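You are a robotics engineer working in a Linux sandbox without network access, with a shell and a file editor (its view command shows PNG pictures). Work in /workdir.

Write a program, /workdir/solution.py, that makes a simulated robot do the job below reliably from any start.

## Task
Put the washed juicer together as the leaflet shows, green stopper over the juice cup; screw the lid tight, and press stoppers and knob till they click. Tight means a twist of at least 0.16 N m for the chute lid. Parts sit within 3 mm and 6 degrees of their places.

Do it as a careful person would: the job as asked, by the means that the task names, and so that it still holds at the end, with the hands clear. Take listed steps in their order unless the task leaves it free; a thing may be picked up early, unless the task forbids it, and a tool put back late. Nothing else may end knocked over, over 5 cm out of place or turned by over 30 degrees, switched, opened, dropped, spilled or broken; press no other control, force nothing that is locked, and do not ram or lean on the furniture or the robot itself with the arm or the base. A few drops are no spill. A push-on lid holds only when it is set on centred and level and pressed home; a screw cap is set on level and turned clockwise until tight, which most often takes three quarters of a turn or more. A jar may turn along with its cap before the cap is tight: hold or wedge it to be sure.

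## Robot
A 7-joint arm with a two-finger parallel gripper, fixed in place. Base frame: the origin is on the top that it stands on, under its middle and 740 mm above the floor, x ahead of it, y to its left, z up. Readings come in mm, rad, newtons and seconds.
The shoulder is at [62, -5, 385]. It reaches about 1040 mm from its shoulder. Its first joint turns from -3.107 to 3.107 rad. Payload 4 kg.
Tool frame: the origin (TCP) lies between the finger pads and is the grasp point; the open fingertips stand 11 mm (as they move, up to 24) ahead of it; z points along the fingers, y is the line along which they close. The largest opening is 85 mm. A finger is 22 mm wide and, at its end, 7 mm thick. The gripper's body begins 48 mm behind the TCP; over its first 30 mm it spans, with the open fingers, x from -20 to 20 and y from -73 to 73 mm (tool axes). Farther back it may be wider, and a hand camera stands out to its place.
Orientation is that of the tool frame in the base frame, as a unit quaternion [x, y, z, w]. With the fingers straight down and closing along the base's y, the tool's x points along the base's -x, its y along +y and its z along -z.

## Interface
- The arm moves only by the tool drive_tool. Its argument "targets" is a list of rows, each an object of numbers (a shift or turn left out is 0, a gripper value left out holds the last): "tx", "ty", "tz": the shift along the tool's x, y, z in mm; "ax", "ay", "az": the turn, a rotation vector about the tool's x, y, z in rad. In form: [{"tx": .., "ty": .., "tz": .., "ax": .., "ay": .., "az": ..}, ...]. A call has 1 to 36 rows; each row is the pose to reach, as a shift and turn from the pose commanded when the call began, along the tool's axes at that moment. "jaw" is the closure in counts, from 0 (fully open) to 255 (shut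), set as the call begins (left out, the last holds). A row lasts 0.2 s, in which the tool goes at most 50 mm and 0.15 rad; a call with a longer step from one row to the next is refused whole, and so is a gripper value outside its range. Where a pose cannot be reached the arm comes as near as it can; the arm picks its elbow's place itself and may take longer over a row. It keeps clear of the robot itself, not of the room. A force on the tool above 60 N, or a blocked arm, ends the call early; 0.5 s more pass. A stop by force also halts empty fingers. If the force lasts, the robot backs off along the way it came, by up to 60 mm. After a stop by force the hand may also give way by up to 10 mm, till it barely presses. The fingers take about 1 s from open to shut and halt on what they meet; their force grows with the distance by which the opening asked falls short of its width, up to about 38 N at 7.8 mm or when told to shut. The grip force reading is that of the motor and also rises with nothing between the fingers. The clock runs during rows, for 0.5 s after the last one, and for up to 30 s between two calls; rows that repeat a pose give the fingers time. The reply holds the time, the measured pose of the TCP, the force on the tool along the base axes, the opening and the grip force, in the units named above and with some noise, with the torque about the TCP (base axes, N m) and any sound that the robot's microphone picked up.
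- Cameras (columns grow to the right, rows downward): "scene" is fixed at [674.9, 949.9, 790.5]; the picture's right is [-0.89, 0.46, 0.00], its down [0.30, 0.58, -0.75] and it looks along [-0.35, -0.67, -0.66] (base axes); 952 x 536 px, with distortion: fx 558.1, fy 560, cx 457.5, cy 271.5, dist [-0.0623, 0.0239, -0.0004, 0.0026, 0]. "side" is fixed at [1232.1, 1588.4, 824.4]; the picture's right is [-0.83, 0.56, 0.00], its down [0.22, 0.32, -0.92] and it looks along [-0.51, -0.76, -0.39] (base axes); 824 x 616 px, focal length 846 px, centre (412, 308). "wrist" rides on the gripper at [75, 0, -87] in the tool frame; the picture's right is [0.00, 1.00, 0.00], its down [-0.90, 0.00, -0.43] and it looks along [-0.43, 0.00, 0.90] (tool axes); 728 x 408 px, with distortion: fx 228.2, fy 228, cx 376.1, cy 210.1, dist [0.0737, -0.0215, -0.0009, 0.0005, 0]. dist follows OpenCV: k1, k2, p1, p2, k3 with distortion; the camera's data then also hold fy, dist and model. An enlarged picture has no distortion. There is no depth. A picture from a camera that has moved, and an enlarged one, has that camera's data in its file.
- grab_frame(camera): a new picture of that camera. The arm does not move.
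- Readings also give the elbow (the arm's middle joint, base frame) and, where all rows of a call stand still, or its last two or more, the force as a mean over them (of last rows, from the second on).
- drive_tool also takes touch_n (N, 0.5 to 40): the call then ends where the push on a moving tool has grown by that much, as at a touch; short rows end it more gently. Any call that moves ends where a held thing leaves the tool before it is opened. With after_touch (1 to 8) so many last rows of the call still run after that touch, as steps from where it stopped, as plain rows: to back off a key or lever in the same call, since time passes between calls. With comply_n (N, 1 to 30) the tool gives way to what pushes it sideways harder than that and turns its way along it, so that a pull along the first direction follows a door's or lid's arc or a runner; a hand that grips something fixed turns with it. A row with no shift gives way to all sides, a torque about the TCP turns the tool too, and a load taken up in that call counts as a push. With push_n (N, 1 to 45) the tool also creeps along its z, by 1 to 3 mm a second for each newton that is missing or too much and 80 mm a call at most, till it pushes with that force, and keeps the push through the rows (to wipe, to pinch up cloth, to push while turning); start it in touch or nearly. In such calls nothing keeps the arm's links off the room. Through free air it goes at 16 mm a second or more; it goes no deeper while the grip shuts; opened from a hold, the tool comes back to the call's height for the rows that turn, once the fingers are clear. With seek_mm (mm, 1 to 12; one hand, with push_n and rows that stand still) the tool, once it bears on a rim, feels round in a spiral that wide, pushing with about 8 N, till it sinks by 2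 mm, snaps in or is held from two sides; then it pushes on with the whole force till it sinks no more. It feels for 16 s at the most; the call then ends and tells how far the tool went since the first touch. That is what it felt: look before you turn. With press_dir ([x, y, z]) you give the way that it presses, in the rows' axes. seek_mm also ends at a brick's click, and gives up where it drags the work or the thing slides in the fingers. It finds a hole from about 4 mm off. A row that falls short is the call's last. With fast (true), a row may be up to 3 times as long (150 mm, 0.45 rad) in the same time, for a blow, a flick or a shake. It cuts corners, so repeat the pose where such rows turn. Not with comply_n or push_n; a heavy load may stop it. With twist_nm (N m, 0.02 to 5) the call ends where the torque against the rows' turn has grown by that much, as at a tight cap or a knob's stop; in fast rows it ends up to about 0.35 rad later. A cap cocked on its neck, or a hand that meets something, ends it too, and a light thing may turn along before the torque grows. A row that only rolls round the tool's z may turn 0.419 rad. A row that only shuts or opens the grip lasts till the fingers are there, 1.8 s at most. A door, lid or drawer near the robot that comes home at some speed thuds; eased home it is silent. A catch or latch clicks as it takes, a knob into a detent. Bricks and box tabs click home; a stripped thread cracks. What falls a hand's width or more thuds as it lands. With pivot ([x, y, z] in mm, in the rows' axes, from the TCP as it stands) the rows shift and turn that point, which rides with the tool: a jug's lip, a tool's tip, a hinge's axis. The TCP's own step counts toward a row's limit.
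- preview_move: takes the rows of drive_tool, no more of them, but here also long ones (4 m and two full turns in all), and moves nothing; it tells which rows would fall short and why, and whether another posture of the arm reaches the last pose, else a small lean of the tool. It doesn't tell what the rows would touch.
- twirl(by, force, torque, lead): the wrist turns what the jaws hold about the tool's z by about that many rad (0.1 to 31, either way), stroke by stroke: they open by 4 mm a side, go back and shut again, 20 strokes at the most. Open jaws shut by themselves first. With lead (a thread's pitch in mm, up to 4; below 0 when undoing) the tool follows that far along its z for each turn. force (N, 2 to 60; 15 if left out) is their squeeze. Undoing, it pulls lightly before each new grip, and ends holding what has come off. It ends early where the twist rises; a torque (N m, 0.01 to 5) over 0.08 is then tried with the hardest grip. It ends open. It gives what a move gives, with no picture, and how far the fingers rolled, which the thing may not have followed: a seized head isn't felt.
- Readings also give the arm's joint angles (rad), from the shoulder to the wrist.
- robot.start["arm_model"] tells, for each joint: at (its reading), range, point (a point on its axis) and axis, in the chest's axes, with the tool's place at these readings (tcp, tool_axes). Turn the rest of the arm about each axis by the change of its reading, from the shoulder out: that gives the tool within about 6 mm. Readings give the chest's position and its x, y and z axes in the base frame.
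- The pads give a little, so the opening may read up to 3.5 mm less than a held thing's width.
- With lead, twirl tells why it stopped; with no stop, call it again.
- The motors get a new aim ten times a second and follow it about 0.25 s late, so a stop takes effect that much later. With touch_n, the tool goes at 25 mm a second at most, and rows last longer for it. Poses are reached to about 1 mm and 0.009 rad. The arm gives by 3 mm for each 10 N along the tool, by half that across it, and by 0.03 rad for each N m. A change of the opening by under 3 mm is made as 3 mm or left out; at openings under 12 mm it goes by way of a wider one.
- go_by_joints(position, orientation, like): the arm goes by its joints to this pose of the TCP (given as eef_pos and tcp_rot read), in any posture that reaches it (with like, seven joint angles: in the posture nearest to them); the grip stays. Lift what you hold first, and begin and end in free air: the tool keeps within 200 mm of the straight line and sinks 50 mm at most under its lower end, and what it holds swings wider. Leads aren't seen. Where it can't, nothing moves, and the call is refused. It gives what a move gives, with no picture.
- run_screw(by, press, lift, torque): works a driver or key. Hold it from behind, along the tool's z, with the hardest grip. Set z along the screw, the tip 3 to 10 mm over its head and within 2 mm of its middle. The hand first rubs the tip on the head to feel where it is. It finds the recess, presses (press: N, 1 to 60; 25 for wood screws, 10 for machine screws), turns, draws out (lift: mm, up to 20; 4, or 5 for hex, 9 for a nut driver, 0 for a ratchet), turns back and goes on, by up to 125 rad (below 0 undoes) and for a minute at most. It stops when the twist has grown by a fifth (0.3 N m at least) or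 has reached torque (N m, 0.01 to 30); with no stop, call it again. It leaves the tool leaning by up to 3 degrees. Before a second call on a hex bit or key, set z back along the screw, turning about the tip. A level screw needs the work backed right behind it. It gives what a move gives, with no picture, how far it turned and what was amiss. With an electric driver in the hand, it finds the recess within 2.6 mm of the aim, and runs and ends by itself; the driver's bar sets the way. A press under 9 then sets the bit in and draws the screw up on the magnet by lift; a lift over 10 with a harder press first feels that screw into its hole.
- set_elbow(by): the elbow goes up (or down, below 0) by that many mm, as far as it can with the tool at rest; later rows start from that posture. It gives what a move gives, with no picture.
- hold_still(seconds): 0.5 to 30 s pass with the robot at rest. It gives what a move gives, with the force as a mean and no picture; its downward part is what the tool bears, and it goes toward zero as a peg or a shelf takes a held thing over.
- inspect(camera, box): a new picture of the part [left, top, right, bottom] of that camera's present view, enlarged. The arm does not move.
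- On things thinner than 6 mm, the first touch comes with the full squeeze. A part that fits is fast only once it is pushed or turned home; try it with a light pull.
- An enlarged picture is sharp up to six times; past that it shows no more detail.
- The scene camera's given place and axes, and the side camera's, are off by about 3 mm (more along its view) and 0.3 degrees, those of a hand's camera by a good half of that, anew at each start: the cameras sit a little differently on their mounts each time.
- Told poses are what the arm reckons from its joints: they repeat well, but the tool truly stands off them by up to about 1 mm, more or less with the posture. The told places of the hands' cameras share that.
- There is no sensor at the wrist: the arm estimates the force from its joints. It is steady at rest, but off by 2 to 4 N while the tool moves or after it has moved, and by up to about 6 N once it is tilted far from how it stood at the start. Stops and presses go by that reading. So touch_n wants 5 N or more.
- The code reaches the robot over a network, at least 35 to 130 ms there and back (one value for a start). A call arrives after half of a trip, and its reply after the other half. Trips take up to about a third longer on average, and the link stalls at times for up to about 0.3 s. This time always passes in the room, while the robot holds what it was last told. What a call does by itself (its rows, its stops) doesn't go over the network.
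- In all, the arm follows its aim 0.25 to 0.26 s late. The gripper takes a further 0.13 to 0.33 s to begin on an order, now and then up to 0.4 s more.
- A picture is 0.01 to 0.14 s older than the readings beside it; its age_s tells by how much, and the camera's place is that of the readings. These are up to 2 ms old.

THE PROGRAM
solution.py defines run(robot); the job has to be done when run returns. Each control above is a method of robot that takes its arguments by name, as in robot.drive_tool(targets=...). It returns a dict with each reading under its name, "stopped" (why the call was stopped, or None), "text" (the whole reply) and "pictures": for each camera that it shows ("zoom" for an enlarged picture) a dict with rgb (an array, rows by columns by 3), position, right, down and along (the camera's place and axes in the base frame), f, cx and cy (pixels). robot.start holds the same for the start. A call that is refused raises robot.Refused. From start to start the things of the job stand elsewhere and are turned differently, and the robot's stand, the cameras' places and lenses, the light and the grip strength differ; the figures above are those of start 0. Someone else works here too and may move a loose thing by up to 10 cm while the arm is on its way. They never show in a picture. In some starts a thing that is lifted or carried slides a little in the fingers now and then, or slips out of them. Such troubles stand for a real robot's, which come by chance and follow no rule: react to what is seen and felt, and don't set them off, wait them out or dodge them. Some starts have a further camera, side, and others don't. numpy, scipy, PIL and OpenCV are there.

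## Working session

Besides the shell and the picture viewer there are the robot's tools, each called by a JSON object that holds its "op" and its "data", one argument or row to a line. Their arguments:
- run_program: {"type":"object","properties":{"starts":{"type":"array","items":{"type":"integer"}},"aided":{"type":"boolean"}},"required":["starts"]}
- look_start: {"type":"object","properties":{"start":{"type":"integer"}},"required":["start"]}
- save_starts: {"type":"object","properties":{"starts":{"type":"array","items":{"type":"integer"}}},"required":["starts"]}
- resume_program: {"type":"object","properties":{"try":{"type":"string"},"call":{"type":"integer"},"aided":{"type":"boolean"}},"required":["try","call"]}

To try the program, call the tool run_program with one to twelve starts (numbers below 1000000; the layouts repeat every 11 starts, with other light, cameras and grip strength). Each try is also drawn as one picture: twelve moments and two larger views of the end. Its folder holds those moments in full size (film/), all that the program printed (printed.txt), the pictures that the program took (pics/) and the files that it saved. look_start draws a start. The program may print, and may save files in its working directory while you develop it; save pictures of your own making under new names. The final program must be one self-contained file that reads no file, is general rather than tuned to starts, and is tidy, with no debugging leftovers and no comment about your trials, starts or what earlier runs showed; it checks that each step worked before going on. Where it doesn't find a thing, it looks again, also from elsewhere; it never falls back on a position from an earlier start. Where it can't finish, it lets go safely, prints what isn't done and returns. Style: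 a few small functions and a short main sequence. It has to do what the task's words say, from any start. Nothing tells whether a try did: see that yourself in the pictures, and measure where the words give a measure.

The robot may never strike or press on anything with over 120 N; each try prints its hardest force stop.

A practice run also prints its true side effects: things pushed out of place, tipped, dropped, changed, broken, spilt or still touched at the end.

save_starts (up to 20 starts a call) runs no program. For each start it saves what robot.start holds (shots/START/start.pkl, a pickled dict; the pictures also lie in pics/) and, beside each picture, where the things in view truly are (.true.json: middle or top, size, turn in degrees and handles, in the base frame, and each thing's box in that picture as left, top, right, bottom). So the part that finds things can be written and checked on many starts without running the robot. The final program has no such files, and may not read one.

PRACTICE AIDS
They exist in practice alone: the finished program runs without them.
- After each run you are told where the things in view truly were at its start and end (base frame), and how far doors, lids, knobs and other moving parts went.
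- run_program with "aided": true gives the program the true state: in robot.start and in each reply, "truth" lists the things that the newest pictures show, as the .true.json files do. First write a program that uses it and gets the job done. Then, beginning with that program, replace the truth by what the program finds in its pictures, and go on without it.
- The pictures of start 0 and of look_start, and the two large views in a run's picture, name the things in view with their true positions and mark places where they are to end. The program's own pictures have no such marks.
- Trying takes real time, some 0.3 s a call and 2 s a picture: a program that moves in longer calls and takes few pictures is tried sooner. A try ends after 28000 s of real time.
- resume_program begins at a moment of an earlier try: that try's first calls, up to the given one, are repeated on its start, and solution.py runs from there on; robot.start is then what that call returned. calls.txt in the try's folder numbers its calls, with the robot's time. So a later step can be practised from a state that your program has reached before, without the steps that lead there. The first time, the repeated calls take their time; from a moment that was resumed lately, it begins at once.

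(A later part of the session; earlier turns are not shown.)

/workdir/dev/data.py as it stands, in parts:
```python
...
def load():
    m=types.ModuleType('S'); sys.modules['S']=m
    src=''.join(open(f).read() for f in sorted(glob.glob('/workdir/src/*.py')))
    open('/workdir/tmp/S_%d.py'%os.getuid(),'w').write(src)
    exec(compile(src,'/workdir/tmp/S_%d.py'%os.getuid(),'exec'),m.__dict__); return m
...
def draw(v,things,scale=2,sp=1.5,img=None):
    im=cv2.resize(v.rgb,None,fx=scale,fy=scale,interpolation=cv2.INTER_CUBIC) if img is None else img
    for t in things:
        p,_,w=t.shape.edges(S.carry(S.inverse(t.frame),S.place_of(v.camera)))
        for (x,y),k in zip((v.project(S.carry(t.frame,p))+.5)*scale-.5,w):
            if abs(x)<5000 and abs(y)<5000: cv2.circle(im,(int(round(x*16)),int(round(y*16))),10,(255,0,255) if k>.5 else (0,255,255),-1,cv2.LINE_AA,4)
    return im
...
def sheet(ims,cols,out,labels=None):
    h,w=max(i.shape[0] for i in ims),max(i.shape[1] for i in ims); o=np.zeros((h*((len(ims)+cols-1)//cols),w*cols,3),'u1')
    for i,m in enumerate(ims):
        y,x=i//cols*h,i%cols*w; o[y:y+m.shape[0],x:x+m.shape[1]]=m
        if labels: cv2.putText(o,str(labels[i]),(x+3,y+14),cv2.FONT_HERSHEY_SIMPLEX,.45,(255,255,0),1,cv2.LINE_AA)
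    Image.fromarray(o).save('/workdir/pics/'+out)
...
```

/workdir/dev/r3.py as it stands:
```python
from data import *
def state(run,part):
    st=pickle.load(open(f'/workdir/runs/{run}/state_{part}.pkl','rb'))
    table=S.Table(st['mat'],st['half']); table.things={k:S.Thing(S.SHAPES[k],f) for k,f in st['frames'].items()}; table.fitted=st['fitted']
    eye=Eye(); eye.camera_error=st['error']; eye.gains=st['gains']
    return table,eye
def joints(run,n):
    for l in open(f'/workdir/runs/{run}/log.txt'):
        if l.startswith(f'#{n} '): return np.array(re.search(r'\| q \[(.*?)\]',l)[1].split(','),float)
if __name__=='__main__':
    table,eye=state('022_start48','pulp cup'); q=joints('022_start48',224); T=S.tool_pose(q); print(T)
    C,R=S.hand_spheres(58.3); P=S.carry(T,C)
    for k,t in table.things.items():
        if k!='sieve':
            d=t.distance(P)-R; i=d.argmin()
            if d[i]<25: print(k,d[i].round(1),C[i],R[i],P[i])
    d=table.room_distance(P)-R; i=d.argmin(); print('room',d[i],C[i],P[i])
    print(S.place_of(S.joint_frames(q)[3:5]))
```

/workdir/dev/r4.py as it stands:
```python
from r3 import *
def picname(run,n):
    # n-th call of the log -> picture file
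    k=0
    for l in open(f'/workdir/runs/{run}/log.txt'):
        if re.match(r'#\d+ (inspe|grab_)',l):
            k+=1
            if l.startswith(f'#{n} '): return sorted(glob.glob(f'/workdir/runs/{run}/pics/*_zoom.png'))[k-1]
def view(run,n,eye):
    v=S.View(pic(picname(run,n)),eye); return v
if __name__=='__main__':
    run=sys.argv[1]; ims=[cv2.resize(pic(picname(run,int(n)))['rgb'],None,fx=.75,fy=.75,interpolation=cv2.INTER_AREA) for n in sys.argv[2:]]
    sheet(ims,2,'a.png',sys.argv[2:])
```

```bash
cd /workdir; awk '/===== pusher/{f=1} f' runs/028_start93/log.txt | cut -c1-200 | grep -v "touch_n=10" | tail -n +42 | head -70; cd dev; export OMP_NUM_THREADS=1; python3 r4.py 028_start93 518 521 522 509
```

```text
#550 drive targets=1 touch_n=7 t 1037.3 | p [456.3, 690.1, 35.8] | F [0.3, 1.4, 4.9] | T [-0.42, 0.18, -0.13] | w 43.1 | gf 27.8 | q [1.189, 1.468, -0.136, 0.524, 0.721, 0.972, 0.077] | 
#551 drive targets=1 jaw=93 t 1039.0 | p [456.0, 689.9, 35.6] | F [0.2, 1.7, 0.3] | mF [0.36, 1.74, 0.66] | T [-0.28, 0.15, -0.1] | w 54.0 | gf 0.0 | q [1.189, 1.468, -0.138, 0.524, 0.719, 0.974, 0.08
#552 drive targets=4 t 1040.4 | p [425.6, 685.0, 82.9] | F [1.4, 0.4, 0.1] | T [0.05, 0.32, -0.01] | w 54.0 | gf 0.0 | q [1.22, 1.33, -0.126, 0.696, 0.724, 0.967, 0.014] | 
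#553 drive targets=6 fast=True t 1042.5 | p [432.1, 626.2, 183.6] | F [2.2, 0.7, 1.9] | T [-0.04, 0.41, -0.06] | w 53.5 | gf 0.0 | q [1.018, 1.161, -0.279, 0.651, 0.426, 1.244, -0.038] | 
#554 inspe box=[272, 99, 472, 211]  TRUE [458.0, 650.0, 19.0] tilt 86 yaw 8.0
#555 drive targets=8 fast=True t 1045.1 | p [407.2, 609.3, 172.5] | F [1.2, 2.9, 1.0] | T [-0.41, 0.31, -0.07] | w 54.0 | gf 0.0 | q [1.037, 0.979, -0.325, 1.225, 0.873, 0.812, 0.653] | 
#556 inspe box=[290, 107, 468, 207]  TRUE [458.0, 650.0, 19.0] tilt 86 yaw 8.0
#557 drive targets=12 fast=True t 1048.6 | p [408.4, 588.1, 163.3] | F [-0.3, -0.8, 2.7] | T [-0.05, 0.0, 0.06] | w 54.0 | gf 0.1 | q [0.984, 0.888, -0.037, 1.379, -0.084, 0.494, -1.189] | 
#558 drive targets=4 fast=True t 1050.0 | p [431.2, 585.6, 172.4] | F [0.1, 0.3, 0.7] | T [-0.11, 0.06, 0.06] | w 53.5 | gf 0.0 | q [0.979, 0.871, 0.038, 1.414, -0.316, 0.431, -1.531] | 
#559 inspe box=[292, 110, 463, 206]  TRUE [458.0, 650.0, 19.0] tilt 86 yaw 8.0
study pusher [0.74] [457.91 650.41  18.76] [0.2  0.98 0.07]
plan pusher 10 inf
plan pusher 2 5.2
plan via 10 [-0.18 -0.98  0.07] 10.0
#560 drive targets=13 fast=True jaw=93 t 1083.4 | p [460.2, 661.3, 93.8] | F [0.3, 0.6, 1.0] | T [-0.14, 0.06, 0.05] | w 54.0 | gf 0.1 | q [0.878, 1.314, -0.414, 0.646, 0.349, 0.976, 0.267] | 
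#561 inspe box=[60, 20, 715, 388]  TRUE [458.0, 650.0, 19.0] tilt 86 yaw 8.0
doubtful [] []
#562 inspe box=[237, 166, 513, 321]  TRUE [458.0, 650.0, 19.0] tilt 86 yaw 8.0
before pusher 0.64 0.64 [0. 0. 0.] [457.91 650.41  19.33] [0.2  0.98 0.07]
#564 drive targets=4 touch_n=9 t 1088.3 | p [462.3, 676.2, 34.9] | F [-0.4, 0.0, 2.6] | T [-0.04, 0.01, 0.04] | w 53.5 | gf 0.1 | q [0.913, 1.457, -0.403, 0.492, 0.344, 0.977, 0.297] | 
#567 drive targets=1 jaw=158 t 1092.7 | p [463.1, 675.8, 35.1] | F [0.8, 0.6, 1.5] | mF [0.69, 0.53, 1.3] | T [-0.22, 0.21, 0.11] | w 39.5 | gf 21.7 | q [0.911, 1.456, -0.403, 0.496, 0.344, 0.974, 0.2
#568 inspe box=[183, 191, 570, 408]  TRUE [458.0, 650.0, 19.0] tilt 86 yaw 8.0 true-believed in tool [-0.48  0.08  0.24] tilt 86.2
held pusher correction [0.22 0.03 0.06]
#569 drive targets=3 fast=False t 1094.2 | p [463.8, 676.0, 84.9] | F [-0.5, 0.1, -0.1] | T [-0.07, -0.12, -0.01] | w 39.5 | gf 21.3 | q [0.909, 1.381, -0.405, 0.51, 0.335, 1.037, 0.291] | 
#570 drive targets=27 fast=False t 1100.3 | p [573.5, -45.3, 178.6] | F [2.0, 1.2, 0.8] | T [-0.21, 0.32, 0.02] | w 39.5 | gf 21.4 | q [0.257, 0.754, 0.33, 1.599, 0.028, 0.813, -1.468] | 
#571 drive targets=7 fast=False t 1102.5 | p [526.8, -110.3, 73.4] | F [-0.3, -0.5, -0.5] | T [0.1, 0.08, 0.03] | w 39.5 | gf 22.0 | q [0.192, 0.93, 0.396, 1.74, -0.082, 0.55, -1.628] | 
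#573 drive targets=4 touch_n=7 t 1105.7 | p [528.5, -110.0, 47.2] | F [0.8, 0.5, 2.2] | T [0.16, 0.2, -0.07] | w 39.5 | gf 21.7 | q [0.168, 0.981, 0.361, 1.733, -0.066, 0.496, -1.655] | stopped in row
down off [0.7  0.22 0.05]
#574 drive targets=1 jaw=104 t 1107.0 | p [528.5, -110.1, 47.1] | F [0.9, 0.3, 2.3] | mF [0.9, 0.43, 2.4] | T [0.16, 0.22, -0.07] | w 50.7 | gf 0.1 | q [0.168, 0.981, 0.361, 1.733, -0.066, 0.496, -1.6
#575 drive targets=4 t 1108.4 | p [531.3, -95.2, 105.5] | F [1.5, 0.9, 0.9] | T [-0.08, 0.24, -0.05] | w 50.7 | gf 0.1 | q [0.22, 0.864, 0.398, 1.733, -0.056, 0.618, -1.662] | 
#576 drive targets=6 fast=True t 1110.5 | p [554.1, -136.1, 192.3] | F [-0.1, -0.2, 1.8] | T [-0.16, 0.16, -0.09] | w 50.7 | gf 0.1 | q [-0.375, 0.871, 0.136, 1.304, -0.41, 1.276, -1.278] | 
#577 inspe box=[275, 100, 465, 207]  TRUE [533.0, -85.0, 31.0] tilt 86 yaw -171.0
#578 drive targets=8 fast=True t 1113.2 | p [484.6, -85.0, 195.6] | F [1.3, 1.2, 1.8] | T [-0.17, 0.29, -0.08] | w 50.7 | gf 0.1 | q [-0.124, 0.447, 0.194, 2.231, -1.037, 0.218, -1.864] | 
#579 inspe box=[315, 122, 436, 190]  TRUE [533.0, -85.0, 31.0] tilt 86 yaw -171.0
#580 drive targets=12 fast=True t 1116.8 | p [419.2, -5.9, 153.2] | F [0.7, 2.3, -0.4] | T [-0.21, 0.22, 0.05] | w 50.7 | gf 0.1 | q [0.33, 0.586, 0.201, 2.108, 0.258, 0.524, -0.934] | 
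#581 drive targets=6 fast=True t 1118.6 | p [484.1, -9.8, 177.3] | F [0.5, 1.1, -1.1] | T [0.01, 0.24, -0.02] | w 50.7 | gf 0.0 | q [0.55, 0.635, 0.257, 2.075, 0.826, 0.553, -0.618] | 
#582 inspe box=[290, 111, 455, 204]  TRUE [533.0, -85.0, 31.0] tilt 86 yaw -171.0
study pusher [0.74] [533.75 -84.55  30.68] [-0.18 -0.98  0.07]
plan pusher 10 5.2
#583 drive targets=14 fast=True jaw=93 t 1134.2 | p [518.2, -163.2, 90.4] | F [0.0, -1.4, 0.8] | T [-0.03, -0.04, -0.04] | w 53.5 | gf 0.0 | q [-0.737, 1.089, -0.038, 1.435, -0.646, 1.117, -0.606] | 
#584 inspe box=[30, 0, 685, 367]  TRUE [533.0, -85.0, 31.0] tilt 86 yaw -171.0
doubtful [] []
#585 inspe box=[286, 159, 464, 259]  TRUE [533.0, -85.0, 31.0] tilt 86 yaw -171.0
before pusher 0.5 0.52 [ 0. -1.  0.] [533.75 -84.55  31.32] [-0.18 -0.98  0.07]
#588 drive targets=4 touch_n=9 t 1140.3 | p [525.8, -123.9, 43.9] | F [-0.9, -1.7, 1.9] | T [-0.11, -0.08, -0.08] | w 53.5 | gf 0.1 | q [-0.684, 1.162, -0.066, 1.477, -0.689, 0.993, -0.576] | 
#592 drive targets=1 jaw=158 t 1145.3 | p [526.4, -123.4, 43.9] | F [1.0, -1.3, 1.6] | mF [0.99, -1.29, 1.75] | T [-0.16, 0.12, 0.07] | w 39.5 | gf 21.1 | q [-0.689, 1.164, -0.07, 1.477, -0.691, 0.993
#593 inspe box=[252, 186, 500, 325]  TRUE [533.0, -85.0, 31.0] tilt 86 yaw -171.0 true-believed in tool [ 0.65  0.36 -0.14] tilt 86.0
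held pusher correction [ 0.29 -0.52  0.23]
#594 drive targets=3 fast=False t 1146.8 | p [526.2, -123.7, 94.8] | F [0.1, -0.3, 1.6] | T [-0.25, -0.03, 0.05] | w 39.5 | gf 20.7 | q [-0.684, 1.061, -0.059, 1.506, -0.679, 1.056, -0.621] | 
#595 drive targets=9 fast=False t 1149.6 | p [526.7, -123.8, 333.7] | F [0.7, 0.2, 0.4] | T [-0.03, 0.17, 0.21] | w 39.5 | gf 21.3 | q [-0.661, 0.67, -0.023, 1.391, -0.621, 1.471, -0.923] | 
#596 go_by t 1153.1 | p [717.0, 139.2, 411.4] | F [1.1, -0.5, 0.2] | T [-0.15, 0.2, 0.32] | w 39.5 | gf 21.7 | q [-0.047, 0.473, -0.03, 1.642, -1.194, 0.559, -0.281] | 
#597 go_by_joints REFUSED it found no way there; nothing moved
#598 drive targets=8 fast=False t 1156.0 | p [618.6, 256.9, 435.4] | F [3.9, 1.1, 0.2] | T [-0.11, 0.46, 0.15] | w 39.5 | gf 21.5 | q [1.426, 0.436, 1.145, 1.904, -0.824, 0.157, -0.763] | 
#599 go_by_joints REFUSED it found no way there; nothing moved
#600 drive targets=10 fast=False t 1162.6 | p [344.8, 151.4, 395.6] | F [1.7, 2.1, -2.6] | T [-0.25, 0.0, -0.27] | w 39.5 | gf 22.0 | q [1.595, 0.068, 0.41, 2.152, 0.806, 1.216, -2.142] | 
#601 drive targets=2 fast=False t 1163.6 | p [344.1, 152.2, 395.6] | F [0.8, 1.8, -1.2] | T [-0.18, 0.04, -0.16] | w 39.5 | gf 21.3 | q [1.592, 0.079, 0.412, 2.14, 0.792, 1.223, -2.131] | 
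#602 inspe box=[294, 223, 452, 311]  TRUE [354.0, 145.0, 355.0] tilt 3 yaw -43.0 true-believed in tool [1.34 0.55 1.75] tilt 0.2
aim hopper [ 0.65  0.13 -0.01]
#603 inspe box=[257, 188, 488, 318]  TRUE [354.0, 145.0, 355.0] tilt 3 yaw -43.0 true-believed in tool [1.34 0.55 1.75] tilt 0.2
kept load_16
slid? 0.2 2.14
#606 drive targets=18 touch_n=7 t 1168.6 | p [345.8, 152.6, 369.8] | F [1.4, 1.5, -0.7] | T [-0.18, 0.11, -0.14] | w 39.5 | gf 21.8 | q [1.525, 0.126, 0.353, 2.197, 0.824, 1.138, -2.21] | stopped in r
down off [ 0.71  0.26 56.33]
down off [-0.09  1.06 55.83]
down off [ 0.01  0.86 55.93]
down off [ 0.31  0.56 56.03]
down off [-1.39  0.96 55.63]
down off [ 0.81  1.46 56.23]
down off [-0.39 -0.84 55.83]
TROUBLE pusher: it does not go in
```

View /workdir/pics/a.png

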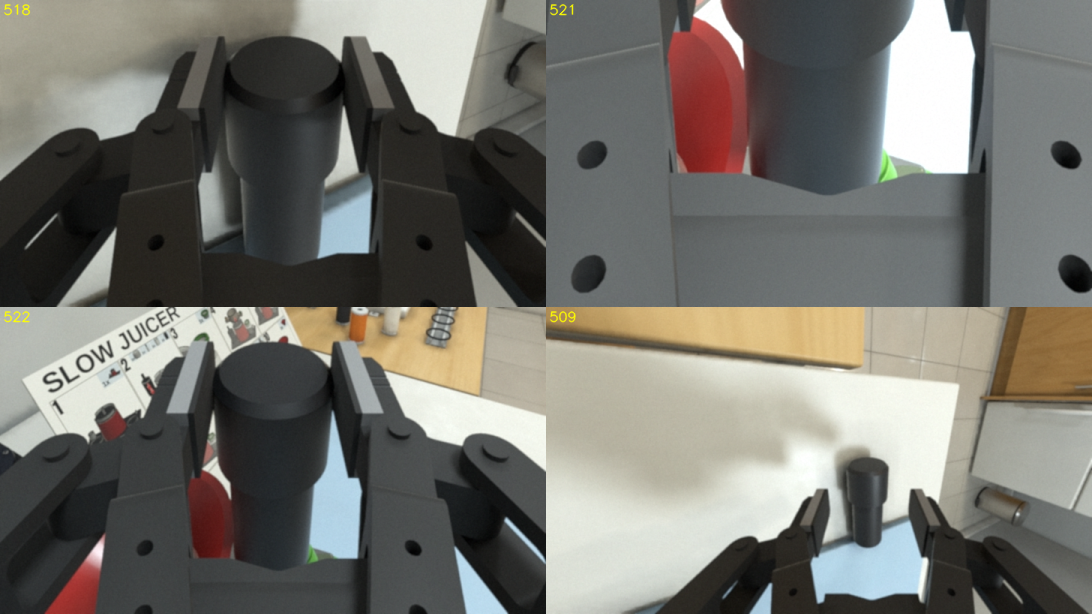

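```bash
cd /workdir; grep -n "^#518\|^#521\|^#522" runs/028_start93/log.txt | cut -c1-200; cd dev; export OMP_NUM_THREADS=1; cat > v5.py <<'E'
from r4 import *
run='028_start93'; table,eye=state(run,'hopper')
for n in ('hopper','lid','base'): print(n,table.things[n].frame[:3].round(2))
ims=[]
for n in (521,522,602,603):
    v=view(run,n,eye); print(v.tool.round(2)); ims.append(draw(v,[table.things['hopper'],table.things['sieve']],1))
sheet(ims,2,'a.png')
E
python3 v5.py; cat ../tmp/v4.txt
```

```text
739:#518 inspe box=[206, 209, 538, 395]  TRUE [469.0, 645.0, 19.0] tilt 86 yaw 24.0 true-believed in tool [-0.77  0.46  0.52] tilt 86.3
743:#521 inspe box=[286, 303, 472, 408]  TRUE [353.0, 147.0, 355.0] tilt 0 yaw 137.0 true-believed in tool [-0.01  0.2   0.6 ] tilt 0.3
745:#522 inspe box=[213, 210, 545, 396]  TRUE [353.0, 147.0, 355.0] tilt 0 yaw 137.0 true-believed in tool [-0.01  0.2   0.6 ] tilt 0.3
hopper [[  0.03  -1.     0.   352.96]
 [  1.     0.03   0.   146.69]
 [  0.     0.     1.   255.2 ]]
lid [[  0.03  -1.     0.   352.08]
 [  1.     0.03   0.   146.43]
 [  0.     0.     1.   170.2 ]]
base [[ -0.    -1.     0.   352.36]
 [  1.    -0.     0.   147.08]
 [  0.     0.     1.    12.  ]]
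[[ -0.     0.88  -0.48 362.09]
 [  0.     0.48   0.88 130.9 ]
 [  1.     0.    -0.   400.56]
 [  0.     0.     0.     1.  ]]
[[ -0.     0.88  -0.48 362.17]
 [  0.     0.48   0.88 130.97]
 [  1.     0.    -0.   400.44]
 [  0.     0.     0.     1.  ]]
[[  0.61  -0.53   0.59 344.66]
 [ -0.37  -0.85  -0.38 152.54]
 [  0.7    0.01  -0.71 395.42]
 [  0.     0.     0.     1.  ]]
[[  0.61  -0.53   0.59 344.66]
 [ -0.37  -0.85  -0.38 152.56]
 [  0.7    0.01  -0.71 395.52]
 [  0.     0.     0.     1.  ]]
```

View /workdir/pics/a.png

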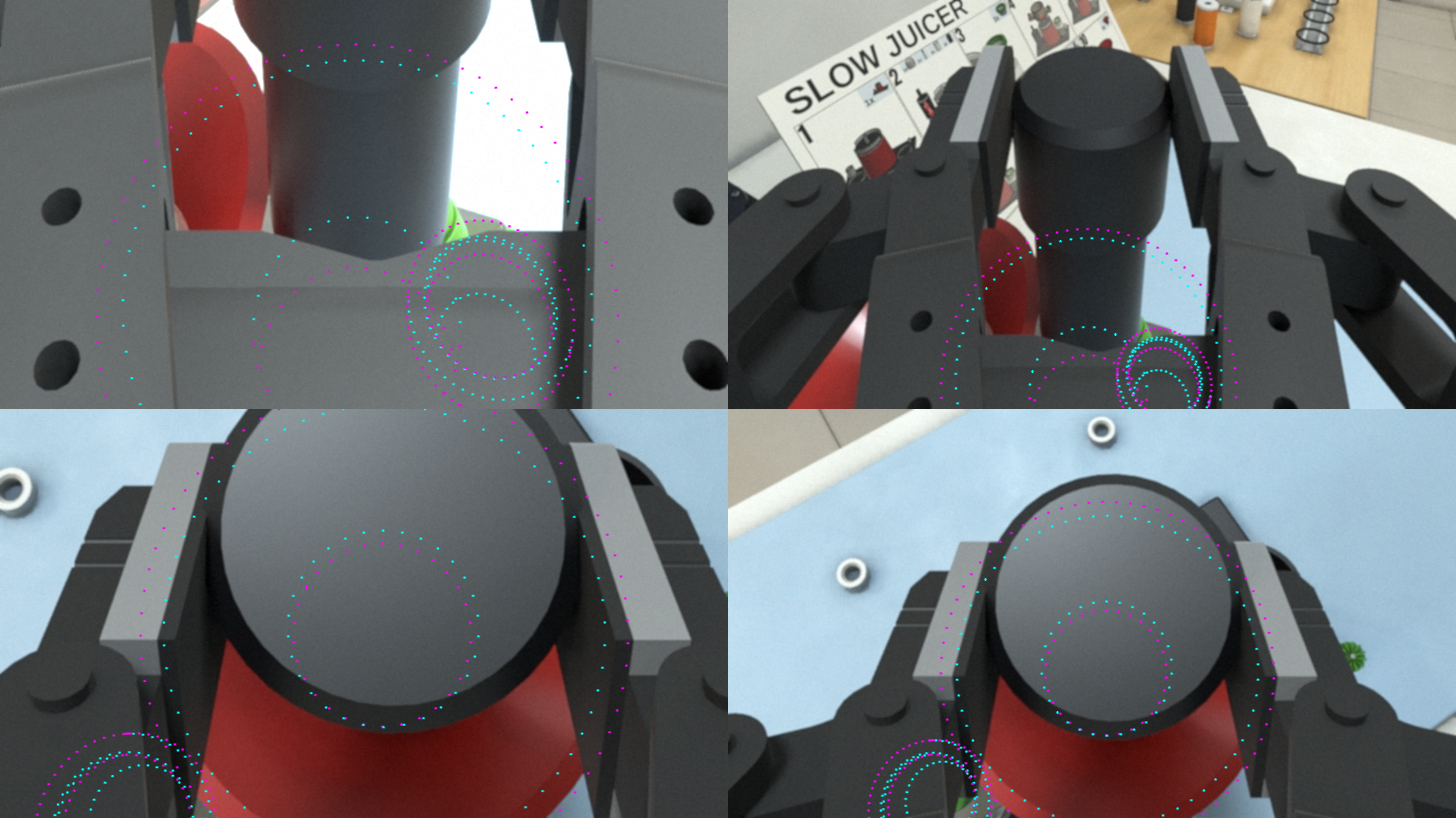

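```bash
cd /workdir; ls runs/028_start93 | head -50; ls runs/028_start93/film; cat dev/tail_log.py; python3 - <<'E'
import pickle
d=pickle.load(open('/workdir/runs/028_start93/load_15.pkl','rb')); print(d['truth'])
E
```

```text
calls.txt
film
film.png
load_01.pkl
load_02.pkl
load_03.pkl
load_04.pkl
load_05.pkl
load_06.pkl
load_07.pkl
load_08.pkl
load_09.pkl
load_10.pkl
load_11.pkl
load_12.pkl
load_13.pkl
load_14.pkl
load_15.pkl
load_16.pkl
load_17.pkl
log.txt
pics
printed.txt
solution.py
state_auger.pkl
state_brush.pkl
state_drum.pkl
state_green stopper.pkl
state_hopper.pkl
state_juice cup.pkl
state_knob.pkl
state_lid.pkl
state_pulp cup.pkl
state_pusher.pkl
state_seal.pkl
state_sieve.pkl
state_strainer.pkl
state_survey.pkl
state_wiper.pkl
state_yellow stopper.pkl
00_0s.png
01_24s.png
02_115s.png
03_148s.png
04_213s.png
05_291s.png
06_409s.png
07_505s.png
08_699s.png
09_889s.png
10_1153s.png
11_1271s.png

# ---- dev
import pickle, time, os
def log(*x):
    with open('log.txt','a') as f: print(*x,file=f)
np.set_printoptions(suppress=True,precision=2,linewidth=200)
def dump(v): return dict(rgb=v.rgb,f=v.f,centre=v.centre,told=v.told,opening=v.opening)
_kept=[0]
def keep(kind,**d):
    _kept[0]+=1; pickle.dump(d,open(f'{kind}_{_kept[0]:02d}.pkl','wb')); log('kept',f'{kind}_{_kept[0]:02d}')
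def brief(t):
    t=t.replace('\n',' | ')+' |'
    for k in ('elbow','chest position','chest axes',"joints allow a turn about the tool's z of",'tcp_rot'): t=re.sub(r'\| '+k+r': [^|]*','',t)
    for a,b in (('eef_pos','p'),('joint angles','q'),('grip_width','w'),('gripper_force','gf'),('torque','T'),('mean force','mF'),('force: ','F: '),(': ',' '),
                ("; the commanded pose now lies on the row's line, as far along as the tool got",''),('the force on the tool changed by as much as was asked','TOUCH')): t=t.replace(a,b)
    return t
KEY={'clear juice cup':'juice cup','black pulp cup':'pulp cup','green froth sieve':'sieve','juicer drum':'drum','orange shaft seal':'seal','grey wiper frame':'wiper','mesh strainer':'strainer','brown auger':'auger','red hopper':'hopper','black pusher':'pusher','mesh brush':'brush','green juice stopper':'green stopper','yellow pulp stopper':'yellow stopper','chute lid':'lid','speed knob':'knob','juicer motor base':'base'}
class Spy:
    def __init__(s,r): s.r=r; s.start=r.start; s.Refused=r.Refused; s.n=0; s.watch=None; s.arm=None; s.true=None
    def resumed(s):
        s.start=dict(s.start); s.start.update({k:v for k,v in s.r.hold_still(seconds=.5).items() if k!='pictures'}); s.start['pictures']=s.r.grab_frame(camera='wrist')['pictures']; return s
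    def __getattr__(s,k):
        def f(**kw):
            s.n+=1
            try: r=getattr(s.r,k)(**kw)
            except s.r.Refused as e:
                log(f'#{s.n} {k} REFUSED',e); raise
            o={a:(len(b) if a=='targets' else np.round(b,2) if a=='press_dir' else b) for a,b in kw.items() if a not in('position','orientation','like','camera')}
            extra=''
            if 'eef_pos' not in r and 'heard' in r['text']: log('SOUND',r['text'][:300])
            for t in r.get('truth') or []:
                if KEY.get(t['name'])==s.watch and k in('inspect','grab_frame'):
                    s.true=t; extra=f"TRUE {t['centre']} tilt {t['tilt']} yaw {t['yaw']}"
                    if s.arm and s.arm.load: extra+=f" true-believed in tool {carry(inverse(s.arm.tool),np.array(t['centre']))-s.arm.load.middle} tilt {57.3*angle_between(axis_of(s.arm.tool@s.arm.load.frame),Z):.1f}"
            log(f'#{s.n}',k[:5],*[f'{a}={b}' for a,b in o.items()],brief(r['text']) if 'eef_pos' in r and k!='preview_move' else r['text'][:150].replace('\n',' ') if k=='preview_move' else '',extra)
            return r
        return f
def outside(robot,point,half=60,camera='scene'):
    p=robot.grab_frame(camera=camera)['pictures'][camera]; v=View(p); c=v.project(np.array(point,float)); h=half*v.scale(np.array(point,float))
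    k=p['rgb'].shape[1]/p['rgb'].shape[0]
    return robot.inspect(camera=camera,box=[int(c[0]-h*k),int(c[1]-h),int(c[0]+h*k),int(c[1]+h)])
def save_state(arm,table,name):
    pickle.dump(dict(error=arm.camera_error,gains=arm.gains,mat=table.mat,half=table.half,frames={k:t.frame for k,t in table.things.items()},fitted=table.fitted,call=arm.robot.n),open(f'state_{name}.pkl','wb'))
    log('STATE',name,'call',arm.robot.n,'cpu',round(time.process_time()))
def restore(robot,path):
    r=Spy(robot).resumed(); arm=Arm(r); r.arm=arm; st=pickle.load(open(path,'rb')); arm.camera_error=st['error']; arm.gains=st['gains']
    table=Table(st['mat'],st.get('half',np.array([450.,180]))); table.things={k:Thing(SHAPES[k],f) for k,f in st['frames'].items()}; table.fitted=st['fitted']
    return arm,table
{'name': 'black pusher', 'centre': [353.0, 147.0, 355.0], 'size': [40.0, 40.0, 94.0], 'yaw': 137.0, 'tilt': 0, 'foot_top_z': [307.0, 402.0]}
```

```bash
cd /workdir/dev; export OMP_NUM_THREADS=1; awk '/===== hopper/{f=1} f' ../runs/028_start93/log.txt | cut -c1-200 | head -42 | grep -v "touch_n=10"; cat > v5.py <<'E'
from r4 import *
run='028_start93'; table,eye=state(run,'hopper')
ims=[]
v=view(run,522,eye); ims.append(cv2.resize(v.rgb,None,fx=2,fy=2,interpolation=cv2.INTER_CUBIC))
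sheet(ims,1,'a.png')
E
python3 v5.py
```

```text
===== hopper
#476 drive targets=10 fast=True t 903.6 | p [320.4, 471.0, 192.8] | F [1.1, -0.1, 1.5] | T [-0.24, 0.07, 0.05] | w 60.8 | gf 0.0 | q [0.648, 0.775, -0.3, 1.58, -0.293, 0.782, -0.693] | 
#477 inspe box=[286, 111, 467, 213]  TRUE [287.0, 522.0, 32.0] tilt 0 yaw 90.0
#478 drive targets=11 fast=True t 907.0 | p [248.1, 507.2, 200.5] | F [-0.7, 0.8, -0.5] | T [-0.02, 0.01, 0.04] | w 60.8 | gf 0.0 | q [1.147, 0.745, -0.346, 1.557, 0.63, 0.909, 0.197] | 
#479 inspe box=[277, 105, 475, 215]  TRUE [287.0, 522.0, 32.0] tilt 0 yaw 90.0
study hopper [0.78] [286.9  522.39  31.92] [0.01 0.   1.  ]
plan hopper 10 7.2
#480 drive targets=10 fast=True jaw=200 t 912.2 | p [372.6, 488.6, 94.5] | F [-0.2, 0.1, 1.2] | T [0.02, -0.21, 0.02] | w 18.5 | gf 0.1 | q [0.457, 1.398, -0.592, 0.862, -0.129, 1.365, 0.536] | 
#481 inspe box=[73, 20, 728, 388]  TRUE [287.0, 522.0, 32.0] tilt 0 yaw 90.0
doubtful [] []
#482 inspe box=[225, 124, 476, 264]  TRUE [287.0, 522.0, 32.0] tilt 0 yaw 90.0
before hopper 0.68 0.68 [0. 0. 0.] [286.9  522.39  32.2 ] [0.01 0.   1.  ]
#485 drive targets=4 touch_n=9 t 918.0 | p [331.7, 504.4, 54.8] | F [1.6, -0.6, 0.9] | T [-0.02, 0.07, 0.06] | w 18.5 | gf 0.1 | q [0.494, 1.433, -0.593, 0.953, -0.134, 1.227, 0.543] | 
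#488 drive targets=1 jaw=255 t 921.5 | p [332.2, 505.0, 54.9] | F [1.8, 0.4, 0.4] | mF [1.67, 0.36, -0.02] | T [-0.02, 0.33, 0.2] | w 3.9 | gf 24.6 | q [0.497, 1.429, -0.588, 0.951, -0.133, 1.227, 0.5
#489 inspe box=[175, 135, 509, 322]  TRUE [288.0, 522.0, 32.0] tilt 1 yaw 90.0 true-believed in tool [ 0.1   0.47 -0.63] tilt 0.5
held hopper correction [ 0.47  0.06 -0.22]
#490 drive targets=3 fast=False t 922.9 | p [331.9, 504.1, 104.7] | F [-0.9, 0.5, 0.0] | T [-0.14, -0.18, 0.02] | w 3.9 | gf 24.9 | q [0.485, 1.337, -0.602, 0.998, -0.147, 1.257, 0.497] | 
#491 drive targets=22 fast=False t 928.3 | p [383.9, 111.3, 353.2] | F [-1.4, -1.0, -0.4] | T [0.04, -0.27, -0.2] | w 3.9 | gf 24.3 | q [-0.503, 0.646, -0.635, 1.599, -0.262, 1.522, 0.703] | 
#492 inspe box=[256, 124, 544, 286]  TRUE [351.0, 146.0, 330.0] tilt 1 yaw 64.0 true-believed in tool [-0.21 -0.06 -0.01] tilt 0.2
aim lid [ 0.21 -0.46 -0.15]
#493 inspe box=[177, 141, 504, 324]  TRUE [351.0, 146.0, 330.0] tilt 1 yaw 64.0 true-believed in tool [-0.21 -0.06 -0.01] tilt 0.2
kept load_14
slid? 0.0 3.93
#495 drive targets=11 touch_n=7 t 933.4 | p [385.7, 111.5, 297.8] | F [-0.4, -2.0, 2.5] | T [-0.15, -0.31, -0.05] | w 3.9 | gf 24.4 | q [-0.489, 0.731, -0.609, 1.662, -0.229, 1.391, 0.756] | stopped i
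down off [ 0.68  0.38 -0.6 ]
#496 drive targets=1 jaw=210 t 934.6 | p [385.7, 111.5, 297.7] | F [-0.2, -1.8, 2.0] | mF [-0.17, -1.82, 2.1] | T [-0.17, -0.33, -0.04] | w 14.8 | gf 0.1 | q [-0.489, 0.731, -0.609, 1.662, -0.229, 1.3
#497 drive targets=4 t 936.1 | p [415.9, 78.7, 339.0] | F [-0.4, 1.0, -1.3] | T [-0.01, -0.05, 0.06] | w 14.8 | gf 0.2 | q [-0.515, 0.728, -0.6, 1.485, -0.215, 1.58, 0.742] | 
#498 drive targets=5 fast=True t 938.4 | p [351.1, 44.7, 414.3] | F [0.3, 0.3, 2.6] | T [-0.21, 0.0, 0.01] | w 14.8 | gf 0.0 | q [-0.878, 0.164, -0.545, 1.871, -0.468, 1.431, 0.787] | 
#499 inspe box=[269, 100, 468, 212]  TRUE [353.0, 146.0, 275.0] tilt 1 yaw 64.0
#500 drive targets=10 fast=True t 941.7 | p [321.1, 186.7, 440.9] | F [2.1, 0.7, -0.9] | T [-0.1, 0.36, 0.06] | w 14.8 | gf 0.1 | q [0.08, 0.19, -1.025, 1.7, 0.482, 1.539, 0.799] | 
#501 inspe box=[295, 117, 458, 208]  TRUE [353.0, 146.0, 275.0] tilt 1 yaw 64.0
study hopper [0.83] [352.78 146.54 274.62] [0.02 0.01 1.  ]
measured hopper [0.79 0.79 0.79 0.8 ] [ 0.   -0.4  -0.58] [0.87 0.38 0.  ] tilt 1.0
STATE hopper call 501 cpu 324
===== pusher
#502 drive targets=14 fast=True t 950.0 | p [419.0, 568.4, 165.7] | F [-0.9, -0.3, 1.1] | T [-0.15, -0.05, 0.02] | w 14.8 | gf 0.0 | q [0.895, 0.833, -0.11, 1.609, -0.113, 0.162, -1.302] | 
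#503 inspe box=[309, 119, 451, 198]  TRUE [469.0, 645.0, 19.0] tilt 86 yaw 24.0
```

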